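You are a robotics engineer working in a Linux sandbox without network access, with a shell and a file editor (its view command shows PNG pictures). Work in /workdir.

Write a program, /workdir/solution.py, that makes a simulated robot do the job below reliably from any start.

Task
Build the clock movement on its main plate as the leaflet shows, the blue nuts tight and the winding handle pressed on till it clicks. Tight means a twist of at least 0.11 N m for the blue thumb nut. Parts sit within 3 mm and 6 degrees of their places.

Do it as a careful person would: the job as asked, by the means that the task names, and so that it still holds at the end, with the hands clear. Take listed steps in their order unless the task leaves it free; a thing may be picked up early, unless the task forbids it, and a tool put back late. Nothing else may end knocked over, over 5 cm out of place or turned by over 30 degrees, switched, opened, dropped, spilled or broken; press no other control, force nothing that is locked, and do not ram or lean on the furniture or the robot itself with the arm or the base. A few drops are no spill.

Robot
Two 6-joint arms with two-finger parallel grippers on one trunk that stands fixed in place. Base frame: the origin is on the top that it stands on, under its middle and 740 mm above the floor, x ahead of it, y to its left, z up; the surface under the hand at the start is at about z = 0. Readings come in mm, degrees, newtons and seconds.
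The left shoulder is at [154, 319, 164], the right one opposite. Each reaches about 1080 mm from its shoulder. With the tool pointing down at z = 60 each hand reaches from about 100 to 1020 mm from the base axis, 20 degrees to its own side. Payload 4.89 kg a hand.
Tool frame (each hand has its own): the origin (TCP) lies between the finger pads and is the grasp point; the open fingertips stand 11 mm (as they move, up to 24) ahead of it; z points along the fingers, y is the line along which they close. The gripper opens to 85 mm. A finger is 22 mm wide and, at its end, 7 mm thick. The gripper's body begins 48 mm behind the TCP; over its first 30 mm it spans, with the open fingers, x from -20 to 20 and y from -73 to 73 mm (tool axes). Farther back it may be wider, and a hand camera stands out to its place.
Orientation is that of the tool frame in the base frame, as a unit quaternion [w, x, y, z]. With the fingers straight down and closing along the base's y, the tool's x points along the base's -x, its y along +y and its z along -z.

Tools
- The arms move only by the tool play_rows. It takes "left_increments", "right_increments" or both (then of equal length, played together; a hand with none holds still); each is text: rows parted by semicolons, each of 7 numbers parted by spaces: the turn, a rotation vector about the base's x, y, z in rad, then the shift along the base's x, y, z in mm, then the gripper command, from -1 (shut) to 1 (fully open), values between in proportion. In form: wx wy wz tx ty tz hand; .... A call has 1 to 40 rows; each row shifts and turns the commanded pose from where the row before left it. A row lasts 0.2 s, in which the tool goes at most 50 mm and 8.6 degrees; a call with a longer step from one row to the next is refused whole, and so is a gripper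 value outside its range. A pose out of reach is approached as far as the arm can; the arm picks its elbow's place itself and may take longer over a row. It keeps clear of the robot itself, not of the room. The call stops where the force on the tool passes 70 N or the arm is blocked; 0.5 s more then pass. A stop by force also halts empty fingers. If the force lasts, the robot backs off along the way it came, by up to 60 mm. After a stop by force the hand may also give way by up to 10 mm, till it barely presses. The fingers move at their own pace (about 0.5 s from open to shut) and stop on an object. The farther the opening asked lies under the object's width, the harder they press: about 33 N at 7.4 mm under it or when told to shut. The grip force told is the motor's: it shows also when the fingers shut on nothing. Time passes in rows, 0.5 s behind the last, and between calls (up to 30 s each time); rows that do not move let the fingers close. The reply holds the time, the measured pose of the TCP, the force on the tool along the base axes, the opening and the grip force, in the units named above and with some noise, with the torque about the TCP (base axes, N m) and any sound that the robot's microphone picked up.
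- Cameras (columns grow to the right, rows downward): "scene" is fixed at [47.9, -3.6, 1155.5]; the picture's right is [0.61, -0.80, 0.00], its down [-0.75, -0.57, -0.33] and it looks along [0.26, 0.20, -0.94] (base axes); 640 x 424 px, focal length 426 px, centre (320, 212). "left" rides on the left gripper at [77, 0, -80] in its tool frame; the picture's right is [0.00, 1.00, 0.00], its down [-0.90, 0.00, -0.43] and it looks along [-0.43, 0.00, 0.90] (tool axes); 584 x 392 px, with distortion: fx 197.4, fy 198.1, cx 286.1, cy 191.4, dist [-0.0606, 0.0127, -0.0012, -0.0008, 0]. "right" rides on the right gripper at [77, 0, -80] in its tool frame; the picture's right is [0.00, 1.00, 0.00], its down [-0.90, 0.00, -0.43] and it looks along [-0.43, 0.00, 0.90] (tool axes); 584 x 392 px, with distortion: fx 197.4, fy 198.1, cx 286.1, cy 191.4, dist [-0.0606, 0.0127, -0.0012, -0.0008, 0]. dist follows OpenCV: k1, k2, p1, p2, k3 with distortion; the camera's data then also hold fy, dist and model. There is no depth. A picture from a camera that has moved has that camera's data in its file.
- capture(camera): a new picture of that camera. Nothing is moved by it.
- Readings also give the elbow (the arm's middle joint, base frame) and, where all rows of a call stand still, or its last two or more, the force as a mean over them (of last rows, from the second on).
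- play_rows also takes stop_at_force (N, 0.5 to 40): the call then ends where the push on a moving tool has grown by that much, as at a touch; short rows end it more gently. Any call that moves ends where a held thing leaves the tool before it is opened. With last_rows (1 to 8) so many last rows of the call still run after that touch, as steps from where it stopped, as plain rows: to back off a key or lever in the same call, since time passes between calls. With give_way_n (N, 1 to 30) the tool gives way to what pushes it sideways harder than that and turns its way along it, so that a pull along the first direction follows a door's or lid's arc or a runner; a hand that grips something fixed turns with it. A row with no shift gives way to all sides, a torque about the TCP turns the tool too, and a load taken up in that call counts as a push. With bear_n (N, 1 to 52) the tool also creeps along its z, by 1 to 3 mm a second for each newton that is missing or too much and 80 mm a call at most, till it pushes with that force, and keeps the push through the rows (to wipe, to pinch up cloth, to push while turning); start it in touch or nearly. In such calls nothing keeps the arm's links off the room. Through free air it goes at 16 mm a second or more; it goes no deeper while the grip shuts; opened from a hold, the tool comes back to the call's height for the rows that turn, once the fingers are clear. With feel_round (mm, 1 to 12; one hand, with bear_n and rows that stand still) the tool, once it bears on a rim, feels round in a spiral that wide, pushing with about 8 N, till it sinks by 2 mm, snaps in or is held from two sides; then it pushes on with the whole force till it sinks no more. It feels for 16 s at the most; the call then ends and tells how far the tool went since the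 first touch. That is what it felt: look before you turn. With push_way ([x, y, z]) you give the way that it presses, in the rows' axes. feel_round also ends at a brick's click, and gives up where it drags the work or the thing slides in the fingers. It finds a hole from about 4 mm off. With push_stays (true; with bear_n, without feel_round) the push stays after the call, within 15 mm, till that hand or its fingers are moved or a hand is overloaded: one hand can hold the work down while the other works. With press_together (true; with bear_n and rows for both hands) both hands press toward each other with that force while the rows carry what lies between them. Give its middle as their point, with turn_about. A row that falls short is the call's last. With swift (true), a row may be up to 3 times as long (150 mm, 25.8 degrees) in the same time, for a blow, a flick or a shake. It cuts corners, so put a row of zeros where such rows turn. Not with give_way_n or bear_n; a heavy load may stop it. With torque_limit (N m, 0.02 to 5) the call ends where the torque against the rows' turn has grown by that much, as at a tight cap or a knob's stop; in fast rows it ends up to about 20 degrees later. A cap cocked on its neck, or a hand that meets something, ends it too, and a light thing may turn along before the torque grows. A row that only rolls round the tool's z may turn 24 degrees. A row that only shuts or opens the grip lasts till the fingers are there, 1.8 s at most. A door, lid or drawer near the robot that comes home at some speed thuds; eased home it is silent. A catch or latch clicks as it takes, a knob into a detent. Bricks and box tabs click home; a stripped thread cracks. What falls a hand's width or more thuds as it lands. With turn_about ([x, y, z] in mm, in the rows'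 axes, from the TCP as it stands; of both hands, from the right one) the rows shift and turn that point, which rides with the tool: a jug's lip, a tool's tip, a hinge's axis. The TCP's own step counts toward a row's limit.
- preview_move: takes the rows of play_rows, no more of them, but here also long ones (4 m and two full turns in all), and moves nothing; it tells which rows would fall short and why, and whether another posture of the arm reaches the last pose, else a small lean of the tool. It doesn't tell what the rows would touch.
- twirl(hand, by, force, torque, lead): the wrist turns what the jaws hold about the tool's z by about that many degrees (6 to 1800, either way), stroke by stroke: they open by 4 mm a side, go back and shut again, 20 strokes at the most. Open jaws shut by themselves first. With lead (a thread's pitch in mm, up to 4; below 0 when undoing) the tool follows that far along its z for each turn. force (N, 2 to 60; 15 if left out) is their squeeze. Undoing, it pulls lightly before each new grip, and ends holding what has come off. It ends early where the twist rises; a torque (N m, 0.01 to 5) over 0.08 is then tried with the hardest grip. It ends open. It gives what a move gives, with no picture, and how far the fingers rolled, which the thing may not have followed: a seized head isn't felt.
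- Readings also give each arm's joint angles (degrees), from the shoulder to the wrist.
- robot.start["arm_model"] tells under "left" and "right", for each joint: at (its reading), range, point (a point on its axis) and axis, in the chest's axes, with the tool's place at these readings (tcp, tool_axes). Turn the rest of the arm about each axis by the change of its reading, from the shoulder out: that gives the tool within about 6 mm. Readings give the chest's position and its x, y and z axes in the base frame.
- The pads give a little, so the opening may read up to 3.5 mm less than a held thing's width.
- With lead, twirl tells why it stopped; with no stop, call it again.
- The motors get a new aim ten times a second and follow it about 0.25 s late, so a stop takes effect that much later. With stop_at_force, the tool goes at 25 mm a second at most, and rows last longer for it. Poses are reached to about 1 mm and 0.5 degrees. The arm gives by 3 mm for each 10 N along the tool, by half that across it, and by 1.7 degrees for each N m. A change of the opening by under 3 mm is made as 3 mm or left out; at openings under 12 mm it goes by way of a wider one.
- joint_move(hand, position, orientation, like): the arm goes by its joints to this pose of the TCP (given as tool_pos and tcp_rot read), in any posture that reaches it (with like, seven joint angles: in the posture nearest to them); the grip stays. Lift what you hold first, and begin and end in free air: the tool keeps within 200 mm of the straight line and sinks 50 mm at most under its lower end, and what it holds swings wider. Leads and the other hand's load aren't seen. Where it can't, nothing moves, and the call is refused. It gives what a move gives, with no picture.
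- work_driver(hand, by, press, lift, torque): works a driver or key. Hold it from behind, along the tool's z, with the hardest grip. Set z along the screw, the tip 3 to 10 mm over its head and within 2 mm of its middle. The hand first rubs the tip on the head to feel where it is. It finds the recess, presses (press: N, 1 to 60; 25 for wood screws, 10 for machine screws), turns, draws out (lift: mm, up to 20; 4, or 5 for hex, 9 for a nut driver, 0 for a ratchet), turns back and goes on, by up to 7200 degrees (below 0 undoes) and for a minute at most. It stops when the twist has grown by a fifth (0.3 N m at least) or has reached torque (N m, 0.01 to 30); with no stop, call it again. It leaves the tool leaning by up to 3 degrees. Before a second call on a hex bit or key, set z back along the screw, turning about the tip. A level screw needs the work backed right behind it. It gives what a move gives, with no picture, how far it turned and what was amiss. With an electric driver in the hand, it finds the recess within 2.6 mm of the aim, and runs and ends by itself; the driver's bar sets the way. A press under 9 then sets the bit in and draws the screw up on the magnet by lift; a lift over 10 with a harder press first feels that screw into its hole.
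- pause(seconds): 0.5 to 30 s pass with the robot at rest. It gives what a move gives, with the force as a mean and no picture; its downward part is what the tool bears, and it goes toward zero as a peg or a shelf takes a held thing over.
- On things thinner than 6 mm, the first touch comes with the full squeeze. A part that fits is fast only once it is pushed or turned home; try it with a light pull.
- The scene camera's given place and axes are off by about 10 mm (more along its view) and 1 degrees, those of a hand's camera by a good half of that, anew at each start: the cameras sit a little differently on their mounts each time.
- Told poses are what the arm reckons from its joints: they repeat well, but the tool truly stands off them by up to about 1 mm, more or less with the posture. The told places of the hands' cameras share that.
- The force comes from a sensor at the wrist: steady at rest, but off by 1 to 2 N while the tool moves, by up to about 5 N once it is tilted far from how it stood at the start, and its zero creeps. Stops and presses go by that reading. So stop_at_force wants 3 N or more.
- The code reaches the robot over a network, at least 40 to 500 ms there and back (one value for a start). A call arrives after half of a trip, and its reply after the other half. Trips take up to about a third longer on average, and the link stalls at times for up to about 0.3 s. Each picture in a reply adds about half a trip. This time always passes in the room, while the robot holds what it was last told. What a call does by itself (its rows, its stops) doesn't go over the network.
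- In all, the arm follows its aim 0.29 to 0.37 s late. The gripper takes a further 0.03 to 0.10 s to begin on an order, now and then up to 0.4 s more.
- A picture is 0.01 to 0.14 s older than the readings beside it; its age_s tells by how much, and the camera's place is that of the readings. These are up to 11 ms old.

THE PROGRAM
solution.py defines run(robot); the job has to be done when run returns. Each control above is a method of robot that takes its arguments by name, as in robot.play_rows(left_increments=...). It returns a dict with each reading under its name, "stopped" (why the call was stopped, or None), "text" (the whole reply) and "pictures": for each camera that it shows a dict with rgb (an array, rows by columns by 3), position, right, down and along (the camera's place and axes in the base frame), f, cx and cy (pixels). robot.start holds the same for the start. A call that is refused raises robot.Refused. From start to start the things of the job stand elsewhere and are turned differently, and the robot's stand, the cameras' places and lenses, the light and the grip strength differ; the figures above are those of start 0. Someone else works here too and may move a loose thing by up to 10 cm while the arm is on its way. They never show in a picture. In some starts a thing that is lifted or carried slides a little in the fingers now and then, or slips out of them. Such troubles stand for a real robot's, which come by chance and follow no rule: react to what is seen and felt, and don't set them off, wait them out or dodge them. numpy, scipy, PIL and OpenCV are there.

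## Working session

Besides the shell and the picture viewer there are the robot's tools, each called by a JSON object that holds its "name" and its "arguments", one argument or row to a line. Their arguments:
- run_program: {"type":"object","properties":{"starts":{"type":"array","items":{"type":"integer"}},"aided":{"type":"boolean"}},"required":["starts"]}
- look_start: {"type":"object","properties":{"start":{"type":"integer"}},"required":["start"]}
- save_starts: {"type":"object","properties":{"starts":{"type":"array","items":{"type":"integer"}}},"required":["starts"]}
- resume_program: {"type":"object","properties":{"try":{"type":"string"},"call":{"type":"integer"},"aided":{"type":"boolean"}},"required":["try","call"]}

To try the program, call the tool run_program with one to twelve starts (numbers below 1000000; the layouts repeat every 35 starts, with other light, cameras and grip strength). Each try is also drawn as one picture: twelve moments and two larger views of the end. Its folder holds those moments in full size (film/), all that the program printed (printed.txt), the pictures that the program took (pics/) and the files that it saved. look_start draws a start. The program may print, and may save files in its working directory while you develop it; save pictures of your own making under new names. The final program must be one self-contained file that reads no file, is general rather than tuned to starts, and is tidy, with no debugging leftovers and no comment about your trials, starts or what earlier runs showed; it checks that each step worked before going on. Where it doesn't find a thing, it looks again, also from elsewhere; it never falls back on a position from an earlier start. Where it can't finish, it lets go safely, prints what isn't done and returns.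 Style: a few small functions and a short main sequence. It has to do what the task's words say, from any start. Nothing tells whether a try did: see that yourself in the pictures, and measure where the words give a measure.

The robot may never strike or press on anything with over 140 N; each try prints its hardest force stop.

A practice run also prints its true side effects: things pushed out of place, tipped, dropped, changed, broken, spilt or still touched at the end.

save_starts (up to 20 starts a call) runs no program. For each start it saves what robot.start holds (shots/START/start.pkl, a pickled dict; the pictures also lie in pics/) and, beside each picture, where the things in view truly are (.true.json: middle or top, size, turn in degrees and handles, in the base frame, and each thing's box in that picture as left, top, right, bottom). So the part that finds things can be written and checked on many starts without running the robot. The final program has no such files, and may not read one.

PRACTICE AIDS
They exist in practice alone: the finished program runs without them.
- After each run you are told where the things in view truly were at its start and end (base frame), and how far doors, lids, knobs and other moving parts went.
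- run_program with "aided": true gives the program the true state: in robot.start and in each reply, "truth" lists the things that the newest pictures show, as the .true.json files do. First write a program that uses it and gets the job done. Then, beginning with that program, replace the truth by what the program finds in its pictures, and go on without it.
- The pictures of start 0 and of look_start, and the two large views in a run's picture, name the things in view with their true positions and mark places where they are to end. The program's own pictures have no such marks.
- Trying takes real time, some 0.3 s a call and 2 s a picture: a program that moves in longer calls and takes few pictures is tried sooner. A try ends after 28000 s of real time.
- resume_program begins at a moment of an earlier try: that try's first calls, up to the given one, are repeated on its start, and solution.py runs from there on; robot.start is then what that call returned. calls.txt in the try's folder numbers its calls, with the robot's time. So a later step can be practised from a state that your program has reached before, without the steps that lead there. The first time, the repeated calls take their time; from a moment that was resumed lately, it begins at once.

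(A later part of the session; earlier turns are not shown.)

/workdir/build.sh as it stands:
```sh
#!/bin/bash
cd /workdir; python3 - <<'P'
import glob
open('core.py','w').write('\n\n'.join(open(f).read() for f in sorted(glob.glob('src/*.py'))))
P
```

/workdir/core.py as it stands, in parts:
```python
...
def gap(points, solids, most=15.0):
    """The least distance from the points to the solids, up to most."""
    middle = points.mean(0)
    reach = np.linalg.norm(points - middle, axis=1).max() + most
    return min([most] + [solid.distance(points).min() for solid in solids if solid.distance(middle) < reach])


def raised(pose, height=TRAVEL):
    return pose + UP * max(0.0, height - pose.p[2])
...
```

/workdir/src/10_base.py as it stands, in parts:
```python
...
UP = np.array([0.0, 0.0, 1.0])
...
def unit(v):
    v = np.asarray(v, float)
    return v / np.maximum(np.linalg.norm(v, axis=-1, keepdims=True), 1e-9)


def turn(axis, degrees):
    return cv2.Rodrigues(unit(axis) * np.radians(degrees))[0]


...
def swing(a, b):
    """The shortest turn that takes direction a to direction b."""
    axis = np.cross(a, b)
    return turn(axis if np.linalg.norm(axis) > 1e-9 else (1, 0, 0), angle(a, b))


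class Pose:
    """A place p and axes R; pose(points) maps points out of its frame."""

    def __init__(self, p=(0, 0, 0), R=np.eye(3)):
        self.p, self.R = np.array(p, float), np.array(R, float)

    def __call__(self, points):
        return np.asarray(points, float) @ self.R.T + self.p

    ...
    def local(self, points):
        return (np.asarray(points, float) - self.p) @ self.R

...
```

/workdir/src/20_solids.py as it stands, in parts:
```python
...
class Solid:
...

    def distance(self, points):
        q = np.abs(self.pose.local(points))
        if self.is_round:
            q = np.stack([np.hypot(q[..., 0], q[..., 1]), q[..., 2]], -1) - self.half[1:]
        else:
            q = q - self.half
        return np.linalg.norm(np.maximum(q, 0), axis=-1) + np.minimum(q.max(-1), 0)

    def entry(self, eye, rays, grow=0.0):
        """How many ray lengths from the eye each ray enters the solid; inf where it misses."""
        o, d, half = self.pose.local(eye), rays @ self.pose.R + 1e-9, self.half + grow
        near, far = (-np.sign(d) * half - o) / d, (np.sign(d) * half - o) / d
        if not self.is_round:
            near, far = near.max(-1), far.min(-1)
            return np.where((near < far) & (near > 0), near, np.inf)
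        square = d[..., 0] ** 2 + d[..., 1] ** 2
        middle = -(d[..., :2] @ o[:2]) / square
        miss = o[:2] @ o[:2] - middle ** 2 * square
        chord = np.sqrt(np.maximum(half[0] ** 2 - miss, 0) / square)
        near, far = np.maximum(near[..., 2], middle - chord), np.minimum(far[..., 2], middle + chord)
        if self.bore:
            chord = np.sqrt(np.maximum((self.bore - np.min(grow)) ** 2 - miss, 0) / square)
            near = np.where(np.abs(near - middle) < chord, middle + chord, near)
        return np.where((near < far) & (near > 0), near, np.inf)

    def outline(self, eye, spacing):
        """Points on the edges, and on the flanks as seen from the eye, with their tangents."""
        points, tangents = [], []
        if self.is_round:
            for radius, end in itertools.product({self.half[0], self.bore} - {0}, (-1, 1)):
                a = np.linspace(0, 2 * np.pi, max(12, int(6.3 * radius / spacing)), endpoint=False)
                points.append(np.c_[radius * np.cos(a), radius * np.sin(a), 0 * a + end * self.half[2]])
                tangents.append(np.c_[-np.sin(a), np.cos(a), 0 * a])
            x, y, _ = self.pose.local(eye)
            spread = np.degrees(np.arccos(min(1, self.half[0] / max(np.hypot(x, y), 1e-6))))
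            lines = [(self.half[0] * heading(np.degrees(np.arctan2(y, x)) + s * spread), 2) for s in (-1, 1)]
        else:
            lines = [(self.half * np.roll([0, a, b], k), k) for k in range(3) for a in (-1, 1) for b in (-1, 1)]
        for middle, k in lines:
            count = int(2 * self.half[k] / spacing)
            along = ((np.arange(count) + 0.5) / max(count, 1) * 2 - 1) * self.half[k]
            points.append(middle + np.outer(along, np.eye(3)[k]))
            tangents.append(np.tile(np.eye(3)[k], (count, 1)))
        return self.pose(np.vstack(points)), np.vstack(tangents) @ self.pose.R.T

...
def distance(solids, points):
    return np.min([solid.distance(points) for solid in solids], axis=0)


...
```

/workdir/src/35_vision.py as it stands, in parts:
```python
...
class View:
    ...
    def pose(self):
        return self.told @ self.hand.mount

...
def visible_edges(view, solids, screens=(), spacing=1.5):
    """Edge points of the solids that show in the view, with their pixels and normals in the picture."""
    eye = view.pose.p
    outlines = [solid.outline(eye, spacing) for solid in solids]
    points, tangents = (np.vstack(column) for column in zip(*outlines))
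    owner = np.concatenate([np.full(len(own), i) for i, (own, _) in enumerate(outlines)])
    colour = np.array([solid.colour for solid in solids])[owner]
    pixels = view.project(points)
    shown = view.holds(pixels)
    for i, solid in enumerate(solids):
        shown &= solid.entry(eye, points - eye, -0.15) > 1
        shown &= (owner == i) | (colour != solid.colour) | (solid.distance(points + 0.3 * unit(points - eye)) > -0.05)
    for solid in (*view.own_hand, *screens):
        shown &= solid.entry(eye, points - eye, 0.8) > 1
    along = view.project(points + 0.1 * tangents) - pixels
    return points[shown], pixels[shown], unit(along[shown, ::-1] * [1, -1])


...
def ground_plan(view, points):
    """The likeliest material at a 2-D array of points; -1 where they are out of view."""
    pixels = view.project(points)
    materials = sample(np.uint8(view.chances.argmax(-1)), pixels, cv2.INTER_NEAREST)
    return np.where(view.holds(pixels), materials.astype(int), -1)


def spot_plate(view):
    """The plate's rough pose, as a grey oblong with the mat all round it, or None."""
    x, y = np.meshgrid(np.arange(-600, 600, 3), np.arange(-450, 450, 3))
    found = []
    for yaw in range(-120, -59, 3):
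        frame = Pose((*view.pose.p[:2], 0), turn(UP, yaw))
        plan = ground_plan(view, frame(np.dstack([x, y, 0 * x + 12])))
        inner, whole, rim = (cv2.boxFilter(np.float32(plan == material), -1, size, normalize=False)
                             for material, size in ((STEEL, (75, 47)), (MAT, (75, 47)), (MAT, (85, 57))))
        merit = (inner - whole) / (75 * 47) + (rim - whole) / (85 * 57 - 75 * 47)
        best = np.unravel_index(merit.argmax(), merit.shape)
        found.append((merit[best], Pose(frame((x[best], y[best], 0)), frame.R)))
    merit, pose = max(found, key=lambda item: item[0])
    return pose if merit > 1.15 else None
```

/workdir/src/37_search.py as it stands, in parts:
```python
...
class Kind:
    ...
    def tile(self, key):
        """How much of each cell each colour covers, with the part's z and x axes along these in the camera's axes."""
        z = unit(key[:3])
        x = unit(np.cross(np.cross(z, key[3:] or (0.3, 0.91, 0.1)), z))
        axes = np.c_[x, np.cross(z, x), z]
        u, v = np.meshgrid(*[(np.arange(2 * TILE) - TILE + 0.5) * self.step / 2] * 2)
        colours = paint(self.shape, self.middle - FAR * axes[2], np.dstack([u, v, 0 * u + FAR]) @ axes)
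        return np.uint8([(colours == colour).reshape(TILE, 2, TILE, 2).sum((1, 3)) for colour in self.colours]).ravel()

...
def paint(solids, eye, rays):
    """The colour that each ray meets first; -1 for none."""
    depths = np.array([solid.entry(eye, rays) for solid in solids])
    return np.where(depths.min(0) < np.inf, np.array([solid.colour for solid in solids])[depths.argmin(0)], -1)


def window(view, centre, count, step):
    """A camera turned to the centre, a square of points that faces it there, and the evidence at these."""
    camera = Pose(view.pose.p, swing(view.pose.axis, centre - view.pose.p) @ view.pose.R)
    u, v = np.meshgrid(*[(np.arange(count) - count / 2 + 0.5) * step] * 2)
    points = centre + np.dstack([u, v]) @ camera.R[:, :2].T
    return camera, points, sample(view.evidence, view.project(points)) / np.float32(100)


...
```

```bash
cd /workdir; python3 - <<'E'
s=open('/workdir/src/20_solids.py').read()
old=s[s.index("    def distance(self, points):"):s.index("    def outline(")]
new='''    def distance(self, points):
        x, y, z = np.abs(self.pose.local(points).T)
        a, b, c = self.half
        x, y, z = (np.hypot(x, y) - a, -a, z - c) if self.is_round else (x - a, y - b, z - c)
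        outside = np.sqrt(np.maximum(x, 0) ** 2 + np.maximum(y, 0) ** 2 + np.maximum(z, 0) ** 2)
        return (outside + np.minimum(np.maximum(np.maximum(x, y), z), 0)).T

    def entry(self, eye, rays, grow=0.0):
        """How many ray lengths from the eye each ray enters the solid; inf where it misses."""
        o, d, half = self.pose.local(eye), np.ascontiguousarray((rays @ self.pose.R).T) + 1e-9, self.half + grow
        near, far = 0.0, np.inf
        for k in (2,) if self.is_round else range(3):
            middle, chord = -o[k] / d[k], np.abs(half[k] / d[k])
            near, far = np.maximum(near, middle - chord), np.minimum(far, middle + chord)
        if self.is_round:
            square = d[0] ** 2 + d[1] ** 2
            middle = -(d[0] * o[0] + d[1] * o[1]) / square
            miss = o[:2] @ o[:2] - middle ** 2 * square
            chord = np.sqrt(np.maximum(half[0] ** 2 - miss, 0) / square)
            near, far = np.maximum(near, middle - chord), np.minimum(far, middle + chord)
            if self.bore:
                chord = np.sqrt(np.maximum((self.bore - grow) ** 2 - miss, 0) / square)
                near = np.where(np.abs(near - middle) < chord, middle + chord, near)
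        return np.where((near < far) & (near > 0), near, np.inf).T

'''
s=s.replace(old,new)
open('/workdir/src/20_solids.py','w').write(s)
s=open('/workdir/src/37_search.py').read()
s=s.replace('''    camera = Pose(view.pose.p, swing(view.pose.axis, centre - view.pose.p) @ view.pose.R)
''','''    camera = Pose(view.pose.p, frame(centre - view.pose.p, UP))
''')
s=s.replace('''        z = unit(key[:3])
        x = unit(np.cross(np.cross(z, key[3:] or (0.3, 0.91, 0.1)), z))
        axes = np.c_[x, np.cross(z, x), z]
''','''        axes = frame(key[:3], key[3:] or (0.3, 0.91, 0.1))
''')
s=s.replace('''    depths = np.array([solid.entry(eye, rays) for solid in solids])
    return np.where(depths.min(0) < np.inf, np.array([solid.colour for solid in solids])[depths.argmin(0)], -1)
''','''    nearest, colours = np.inf, -1
    for solid in solids:
        depth = solid.entry(eye, rays)
        nearest, colours = np.minimum(nearest, depth), np.where(depth < nearest, solid.colour, colours)
    return colours
''')
open('/workdir/src/37_search.py','w').write(s)
s=open('/workdir/src/10_base.py').read()
s=s.replace('''class Pose:''','''def frame(z, x):
    """Axes with the given z, and their x as near to the given one as may be."""
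    z = unit(z)
    x = unit(x - z * (z @ x))
    return np.array([x, np.cross(z, x), z]).T


class Pose:''')
open('/workdir/src/10_base.py','w').write(s)
s=open('/workdir/src/35_vision.py').read()
s=s.replace('''        frame = Pose((*view.pose.p[:2], 0), turn(UP, yaw))
        plan = ground_plan(view, frame(''','''        ground = Pose((*view.pose.p[:2], 0), turn(UP, yaw))
        plan = ground_plan(view, ground(''').replace("Pose(frame((x[best], y[best], 0)), frame.R)","Pose(ground((x[best], y[best], 0)), ground.R)")
s=s.replace('''    for solid in (*view.own_hand, *screens):
        shown &= solid.entry(eye, points - eye, 0.8) > 1
''','''    middle = points.mean(0)
    reach = np.linalg.norm(points - middle, axis=1).max()
    for solid in (*view.own_hand, *screens):
        if solid.entry(eye, middle - eye, reach) < np.inf or solid.distance(eye) < 2 * reach:
            shown &= solid.entry(eye, points - eye, 0.8) > 1
''') if False else s
open('/workdir/src/35_vision.py','w').write(s)
E
./build.sh; export OMP_NUM_THREADS=1 OPENBLAS_NUM_THREADS=1; time timeout 575 python3 det.py 0 1 2 3 4 5 6 7 8 9 10 11 12 13 14 15 16 17
```

```text
0 43s minsu 0.46 minp 1.0 MISS {} BAD [] X ['nut t89 0.70']
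1 32s minsu 0.51 minp 0.8 MISS {} BAD ['pillar@322,202 e4.7 t86/87 su0.64'] X ['handle t101 0.55']
2 30s minsu 0.50 minp 0.5 MISS {} BAD [] X ['handle t101 0.52']
3 31s minsu 0.50 minp 0.8 MISS {} BAD ['fork@463,127 e9.2 t0/0 su0.54', 'pillar@362,-115 e3.1 t0/0 su0.58', 'nut@154,-30 e1.6 t11/0 su0.65'] X ['handle t102 0.50']
4 35s minsu 0.43 minp 0.5 MISS {'fourth': 1} BAD [] X []
5 74s minsu 0.43 minp 0.7 MISS {'centre': 1} BAD [] X ['nut t87 0.53', 'handle t104 0.43']
6 30s minsu 0.50 minp 1.0 MISS {} BAD [] X ['handle t100 0.54', 'nut t87 0.58']
7 28s minsu 0.49 minp 0.9 MISS {} BAD [] X ['handle t97 0.52']
8 32s minsu 0.50 minp 0.7 MISS {} BAD ['barrel bridge@434,-255 e0.9 t6/0 su0.58'] X []
9 34s minsu 0.49 minp 0.8 MISS {} BAD [] X ['handle t103 0.53', 'nut t91 0.59']
10 53s minsu 0.42 minp 0.5 MISS {'pillar': 2} BAD ['fork@328,352 e9.2 t0/0 su0.47', 'pillar@320,174 e116.1 t0/0 su0.67', 'pillar@389,150 e52.3 t0/74 su0.67', 'nut@177,67 e0.7 t11/0 su0.57'] X ['handle t87 0.42']
11 31s minsu 0.40 minp 0.6 MISS {} BAD ['third@402,403 e2.7 t0/0 su0.47', 'balance@200,140 e2.7 t72/67 su0.40'] X ['handle t80 0.52']
12 29s minsu 0.46 minp 0.7 MISS {} BAD [] X ['handle t101 0.48']
13 27s minsu 0.52 minp 1.0 MISS {'fork': 1} BAD [] X ['handle t102 0.55']
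14 22s minsu 0.53 minp 0.9 MISS {} BAD [] X []
15 36s minsu 0.46 minp 0.5 MISS {} BAD [] X ['handle t81 0.46', 'nut t0 0.47']
16 42s minsu 0.40 minp 0.7 MISS {} BAD ['escape@391,361 e2.6 t0/0 su0.41', 'fork@485,278 e5.5 t13/0 su0.40', 'ratchet@242,362 e2.7 t0/0 su0.58', 'pillar@224,-89 e4.2 t0/0 su0.53', 'pillar@434,118 e2.6 t0/0 su0.58', 'pillar@416,-8 e3.5 t0/0 su0.50'] X ['handle t83 0.48']
17 27s minsu 0.53 minp 0.7 MISS {} BAD [] X ['handle t86 0.59']
real	5m28.398s
user	10m29.121s
sys	0m6.081s
```

```bash
cd /workdir && cat build.sh && wc -l src/*.py && cat src/10_base.py src/20_solids.py src/30_kit.py
```

```text
#!/bin/bash
cd /workdir; python3 - <<'P'
import glob
open('core.py','w').write('\n\n'.join(open(f).read() for f in sorted(glob.glob('src/*.py'))))
P
   86 src/10_base.py
  113 src/20_solids.py
   57 src/30_kit.py
  250 src/35_vision.py
  209 src/37_search.py
  135 src/40_arm.py
  151 src/50_cell.py
 1001 total
import functools
import itertools

import cv2
import numpy as np
from scipy import ndimage
from scipy.spatial.transform import Rotation

UP = np.array([0.0, 0.0, 1.0])
DOWN = np.diag([-1.0, 1.0, -1.0])


class Trouble(Exception):
    """A step did not work out."""


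def unit(v):
    v = np.asarray(v, float)
    return v / np.maximum(np.linalg.norm(v, axis=-1, keepdims=True), 1e-9)


def turn(axis, degrees):
    return cv2.Rodrigues(unit(axis) * np.radians(degrees))[0]


def heading(degrees):
    return np.array([np.cos(np.radians(degrees)), np.sin(np.radians(degrees)), 0.0])


def angle(a, b):
    return np.degrees(np.arccos(np.clip(unit(a) @ unit(b), -1, 1)))


def swing(a, b):
    """The shortest turn that takes direction a to direction b."""
    axis = np.cross(a, b)
    return turn(axis if np.linalg.norm(axis) > 1e-9 else (1, 0, 0), angle(a, b))


def frame(z, x):
    """Axes with the given z, and their x as near to the given one as may be."""
    z = unit(z)
    x = unit(x - z * (z @ x))
    return np.array([x, np.cross(z, x), z]).T


class Pose:
    """A place p and axes R; pose(points) maps points out of its frame."""

    def __init__(self, p=(0, 0, 0), R=np.eye(3)):
        self.p, self.R = np.array(p, float), np.array(R, float)

    def __call__(self, points):
        return np.asarray(points, float) @ self.R.T + self.p

    def __matmul__(self, other):
        return Pose(self(other.p), self.R @ other.R)

    def __add__(self, shift):
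        return Pose(self.p + shift, self.R)

    def inverse(self):
        return Pose(-self.p @ self.R, self.R.T)

    def local(self, points):
        return (np.asarray(points, float) - self.p) @ self.R

    def nudged(self, step):
        """Shifted by step[:3] and turned about its own origin by the rotation vector step[3:]."""
        return Pose(self.p + step[:3], cv2.Rodrigues(np.array(step[3:], float))[0] @ self.R)

    def step_to(self, other):
        return np.r_[other.p - self.p, Rotation.from_matrix(other.R @ self.R.T).as_rotvec()]

    @property
    def axis(self):
        return self.R[:, 2]

    @property
    def tilt(self):
        return angle(self.axis, UP)


def downward(p, yaw):
    """A tool pose with the fingers straight down; at yaw 0 the camera is on the robot's side."""
    return Pose(p, turn(UP, yaw) @ DOWN)
# ---------------------------------------------------------------- solid shapes


class Solid:
    """A box, or an upright cylinder with an optional bore; half holds its half sizes."""

    def __init__(self, pose, half, colour, is_round=False, bore=0.0):
        self.pose, self.half, self.colour = pose, np.array(half, float), colour
        self.is_round, self.bore = is_round, bore

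    def moved(self, pose):
        return Solid(pose @ self.pose, self.half, self.colour, self.is_round, self.bore)

    def distance(self, points):
        x, y, z = np.abs(self.pose.local(points).T)
        a, b, c = self.half
        x, y, z = (np.hypot(x, y) - a, -a, z - c) if self.is_round else (x - a, y - b, z - c)
        outside = np.sqrt(np.maximum(x, 0) ** 2 + np.maximum(y, 0) ** 2 + np.maximum(z, 0) ** 2)
        return (outside + np.minimum(np.maximum(np.maximum(x, y), z), 0)).T

    def entry(self, eye, rays, grow=0.0):
        """How many ray lengths from the eye each ray enters the solid; inf where it misses."""
        o, d, half = self.pose.local(eye), np.ascontiguousarray((rays @ self.pose.R).T) + 1e-9, self.half + grow
        near, far = 0.0, np.inf
        for k in (2,) if self.is_round else range(3):
            middle, chord = -o[k] / d[k], np.abs(half[k] / d[k])
            near, far = np.maximum(near, middle - chord), np.minimum(far, middle + chord)
        if self.is_round:
            square = d[0] ** 2 + d[1] ** 2
            middle = -(d[0] * o[0] + d[1] * o[1]) / square
            miss = o[:2] @ o[:2] - middle ** 2 * square
            chord = np.sqrt(np.maximum(half[0] ** 2 - miss, 0) / square)
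            near, far = np.maximum(near, middle - chord), np.minimum(far, middle + chord)
            if self.bore:
                chord = np.sqrt(np.maximum((self.bore - grow) ** 2 - miss, 0) / square)
                near = np.where(np.abs(near - middle) < chord, middle + chord, near)
        return np.where((near < far) & (near > 0), near, np.inf).T

    def outline(self, eye, spacing):
        """Points on the edges, and on the flanks as seen from the eye, with their tangents."""
        points, tangents = [], []
        if self.is_round:
            for radius, end in itertools.product({self.half[0], self.bore} - {0}, (-1, 1)):
                a = np.linspace(0, 2 * np.pi, max(12, int(6.3 * radius / spacing)), endpoint=False)
                points.append(np.c_[radius * np.cos(a), radius * np.sin(a), 0 * a + end * self.half[2]])
                tangents.append(np.c_[-np.sin(a), np.cos(a), 0 * a])
            x, y, _ = self.pose.local(eye)
            spread = np.degrees(np.arccos(min(1, self.half[0] / max(np.hypot(x, y), 1e-6))))
            lines = [(self.half[0] * heading(np.degrees(np.arctan2(y, x)) + s * spread), 2) for s in (-1, 1)]
        else:
            lines = [(self.half * np.roll([0, a, b], k), k) for k in range(3) for a in (-1, 1) for b in (-1, 1)]
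        for middle, k in lines:
            count = int(2 * self.half[k] / spacing)
            along = ((np.arange(count) + 0.5) / max(count, 1) * 2 - 1) * self.half[k]
            points.append(middle + np.outer(along, np.eye(3)[k]))
            tangents.append(np.tile(np.eye(3)[k], (count, 1)))
        return self.pose(np.vstack(points)), np.vstack(tangents) @ self.pose.R.T

    def skin(self, spacing):
        """Points all over the surface."""
        counts = [int(np.ceil(2 * h / spacing)) + 1 for h in self.half]
        grid = np.stack(np.meshgrid(*[np.linspace(-1, 1, n) for n in counts]), -1).reshape(-1, 3)
        grid = grid[np.abs(grid).max(1) == 1]
        if self.is_round:
            grid[:, :2] = unit(grid[:, :2]) * np.abs(grid[:, :2]).max(1, keepdims=True)
        return self.pose(grid * self.half)


def drum(diameter, bottom, top, colour=None, bore=0.0, at=(0, 0)):
    half = (diameter / 2, diameter / 2, (top - bottom) / 2)
    return Solid(Pose((*at, (top + bottom) / 2)), half, colour, True, bore / 2)


def block(x, y, z, colour=None):
    spans = np.sort([x, y, z], axis=1)
    return Solid(Pose(spans.mean(1)), (spans[:, 1] - spans[:, 0]) / 2, colour)


def bar(a, b, width, depth, colour=None, normal=UP):
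    a, b = np.array(a, float), np.array(b, float)
    axes = np.c_[unit(b - a), np.cross(normal, unit(b - a)), normal]
    return Solid(Pose((a + b) / 2, axes), (np.linalg.norm(b - a) / 2, width / 2, depth / 2), colour)


def placed(solids, pose):
    return [solid.moved(pose) for solid in solids]


def distance(solids, points):
    return np.min([solid.distance(points) for solid in solids], axis=0)


def skin(solids, spacing):
    return np.vstack([solid.skin(spacing) for solid in solids])


def fingertip(opening):
    """How far the fingertips stand ahead of the TCP."""
    return np.sqrt(57.15 ** 2 - (opening / 2 - 5) ** 2) - 32.5


def gripper(opening):
    """The hand in its tool frame, pads first."""
    tip, pad = fingertip(opening), opening / 2
    across = np.array([1.0, 0, 0])
    solids = [block((-11, 11), (s * pad, s * (pad + 7)), (tip - 37, tip)) for s in (-1, 1)]
    for s in (-1, 1):
        solids += [block((-10, 10), (s * (pad + 6), s * (pad + 14)), (tip - 42, tip - 5)),
                   block((-15, 15), (s * pad, s * (pad + 33)), (tip - 57, tip - 40)),
                   bar((0, s * (pad + 26), tip - 45), (0, s * (62 + pad / 5), -70 - pad * 0.6), 16, 36, normal=across),
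                   bar((0, s * (pad + 8), tip - 42), (0, s * 13, -80), 14, 40, normal=across)]
    return solids + [block((-20, 20), (-42, 42), (-103, -48)), drum(77, -150, -101),
                     block((-58, -30), (-18, 18), (-126, -85)), block((40, 100), (-17, 17), (-122, -82))]
# ---------------------------------------------------------------- the kit, in mm

BRASS, COPPER, STEEL, BLUE, WOOD, MAT = range(6)
MIRROR = -1  # polished shafts take on the colour of what is round them

# Places on the main plate: x to the right and y away, as in the leaflet's view from above.
ARBORS = {"barrel": (-58.0, -8.0), "centre": (-29.8, 11.8), "third": (-4.1, -6.2), "fourth": (9.9, 18.1),
          "escape": (34.3, 22.4), "fork": (47.5, 3.6), "balance": (63.6, -19.3)}
STUDS = [(-86.0, -41.0), (-36.0, 50.0), (-10.0, -45.0), (87.0, 10.0)]
PLATE_TOP, COLLAR_TOP, ARBOR_TOP, STUD_TOP, BARREL_ARBOR_TOP = 26.0, 27.0, 76.0, 84.0, 91.0
PLATE = ([block((-112, 112), (-71, 71), (0, 6), STEEL),
          block((-98, 98), (-51, 51), (23, PLATE_TOP), STEEL), block((-88, 88), (-61, 61), (23, PLATE_TOP), STEEL)]
         + [drum(20, 23, PLATE_TOP, STEEL, at=(x, y)) for x in (-88, 88) for y in (-51, 51)]
         + [block((x - 9, x + 9), (y * 61.5, y * 67), (6, 28), STEEL) for x in (-62, 62) for y in (-1, 1)]
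         + [drum(7.4, 6, 7.3, BLUE, at=(x, y)) for x in (-104, 104) for y in (-64, 64)]
         + [drum(8.2, PLATE_TOP, COLLAR_TOP, BRASS, at=at) for at in ARBORS.values()]
         + [drum(3.5, COLLAR_TOP, BARREL_ARBOR_TOP if name == "barrel" else ARBOR_TOP, STEEL, at=at)
            for name, at in ARBORS.items()]
         + [drum(4.8, PLATE_TOP, STUD_TOP, STEEL, at=at) for at in STUDS])


def hub(bottom, top=42, colour=BRASS, diameter=11.7):
    return drum(diameter, bottom, top, colour, bore=3.8)


def wheel(colour, outside, inside, level):
    return [hub(level + 2.4), drum(outside, level, level + 2.4, colour, bore=inside), drum(11.6, 0, level, MIRROR)]


def ring(x):
    return Solid(Pose((x, 0, 26.4), turn((1, 0, 0), 90)), (8.7, 8.7, 1.5), BRASS, True, 3.0)


def bridge(holes):
    ends = [np.array([*hole, 2.0]) for hole in holes]
    return ([drum(18, 0, 4, BRASS, 5.3, hole) if hole in STUDS else drum(15, 0, 4, BRASS, 4.2, hole) for hole in holes]
            + [bar(a + 4 * unit(b - a), b - 4 * unit(b - a), 10, 4, BRASS) for a, b in zip(ends, ends[1:])])


HOLES = {"barrel bridge": [STUDS[0], ARBORS["barrel"], ARBORS["centre"], STUDS[1]],
         "train bridge": [STUDS[2], *list(ARBORS.values())[2:], STUDS[3]]}
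SHAPES = {
    "barrel": [hub(17.7, colour=MIRROR), drum(50.3, 4, 17.7, BRASS), drum(57, 1, 4, BRASS)],
    "centre": wheel(BRASS, 50, 42, 20.4),
    "third": wheel(COPPER, 44.5, 35.5, 24),
    "fourth": wheel(STEEL, 37, 29.2, 27.7),
    "escape": wheel(BLUE, 25.5, 15.5, 30.6),
    "fork": [hub(33.4), drum(8.8, 0, 31.2, MIRROR), bar((0, 0, 32.3), (-20.2, 0, 32.3), 3.5, 2.2, STEEL)]
            + [bar((2, 0, 32.3), (8, y, 32.3), 3.5, 2.2, STEEL) for y in (-15.6, 15.6)]
            + [block((9, 11.7), (y - 1.2, y + 1.2), (31.2, 33.4), COPPER) for y in (-13, 13)],
    "balance": [hub(38), drum(40, 35.2, 38, COPPER, bore=34.5), drum(8.8, 0, 35.2, MIRROR),
                drum(30, 38, 38.4, STEEL, bore=13)],
    "pillar": [drum(11.7, 0, 44, BRASS, bore=4.8)],
    "nut": [drum(17.5, 4.3, 13, BLUE, bore=4.6), drum(12, 0, 4.3, BLUE)],
    "ratchet": [hub(3, 11, STEEL, 12.7), drum(28.7, 0, 3, STEEL)],
    "handle": [drum(10.3, 0, 18, BRASS), ring(-10.8), ring(10.8)],
    **{name: bridge(holes) for name, holes in HOLES.items()}}
```

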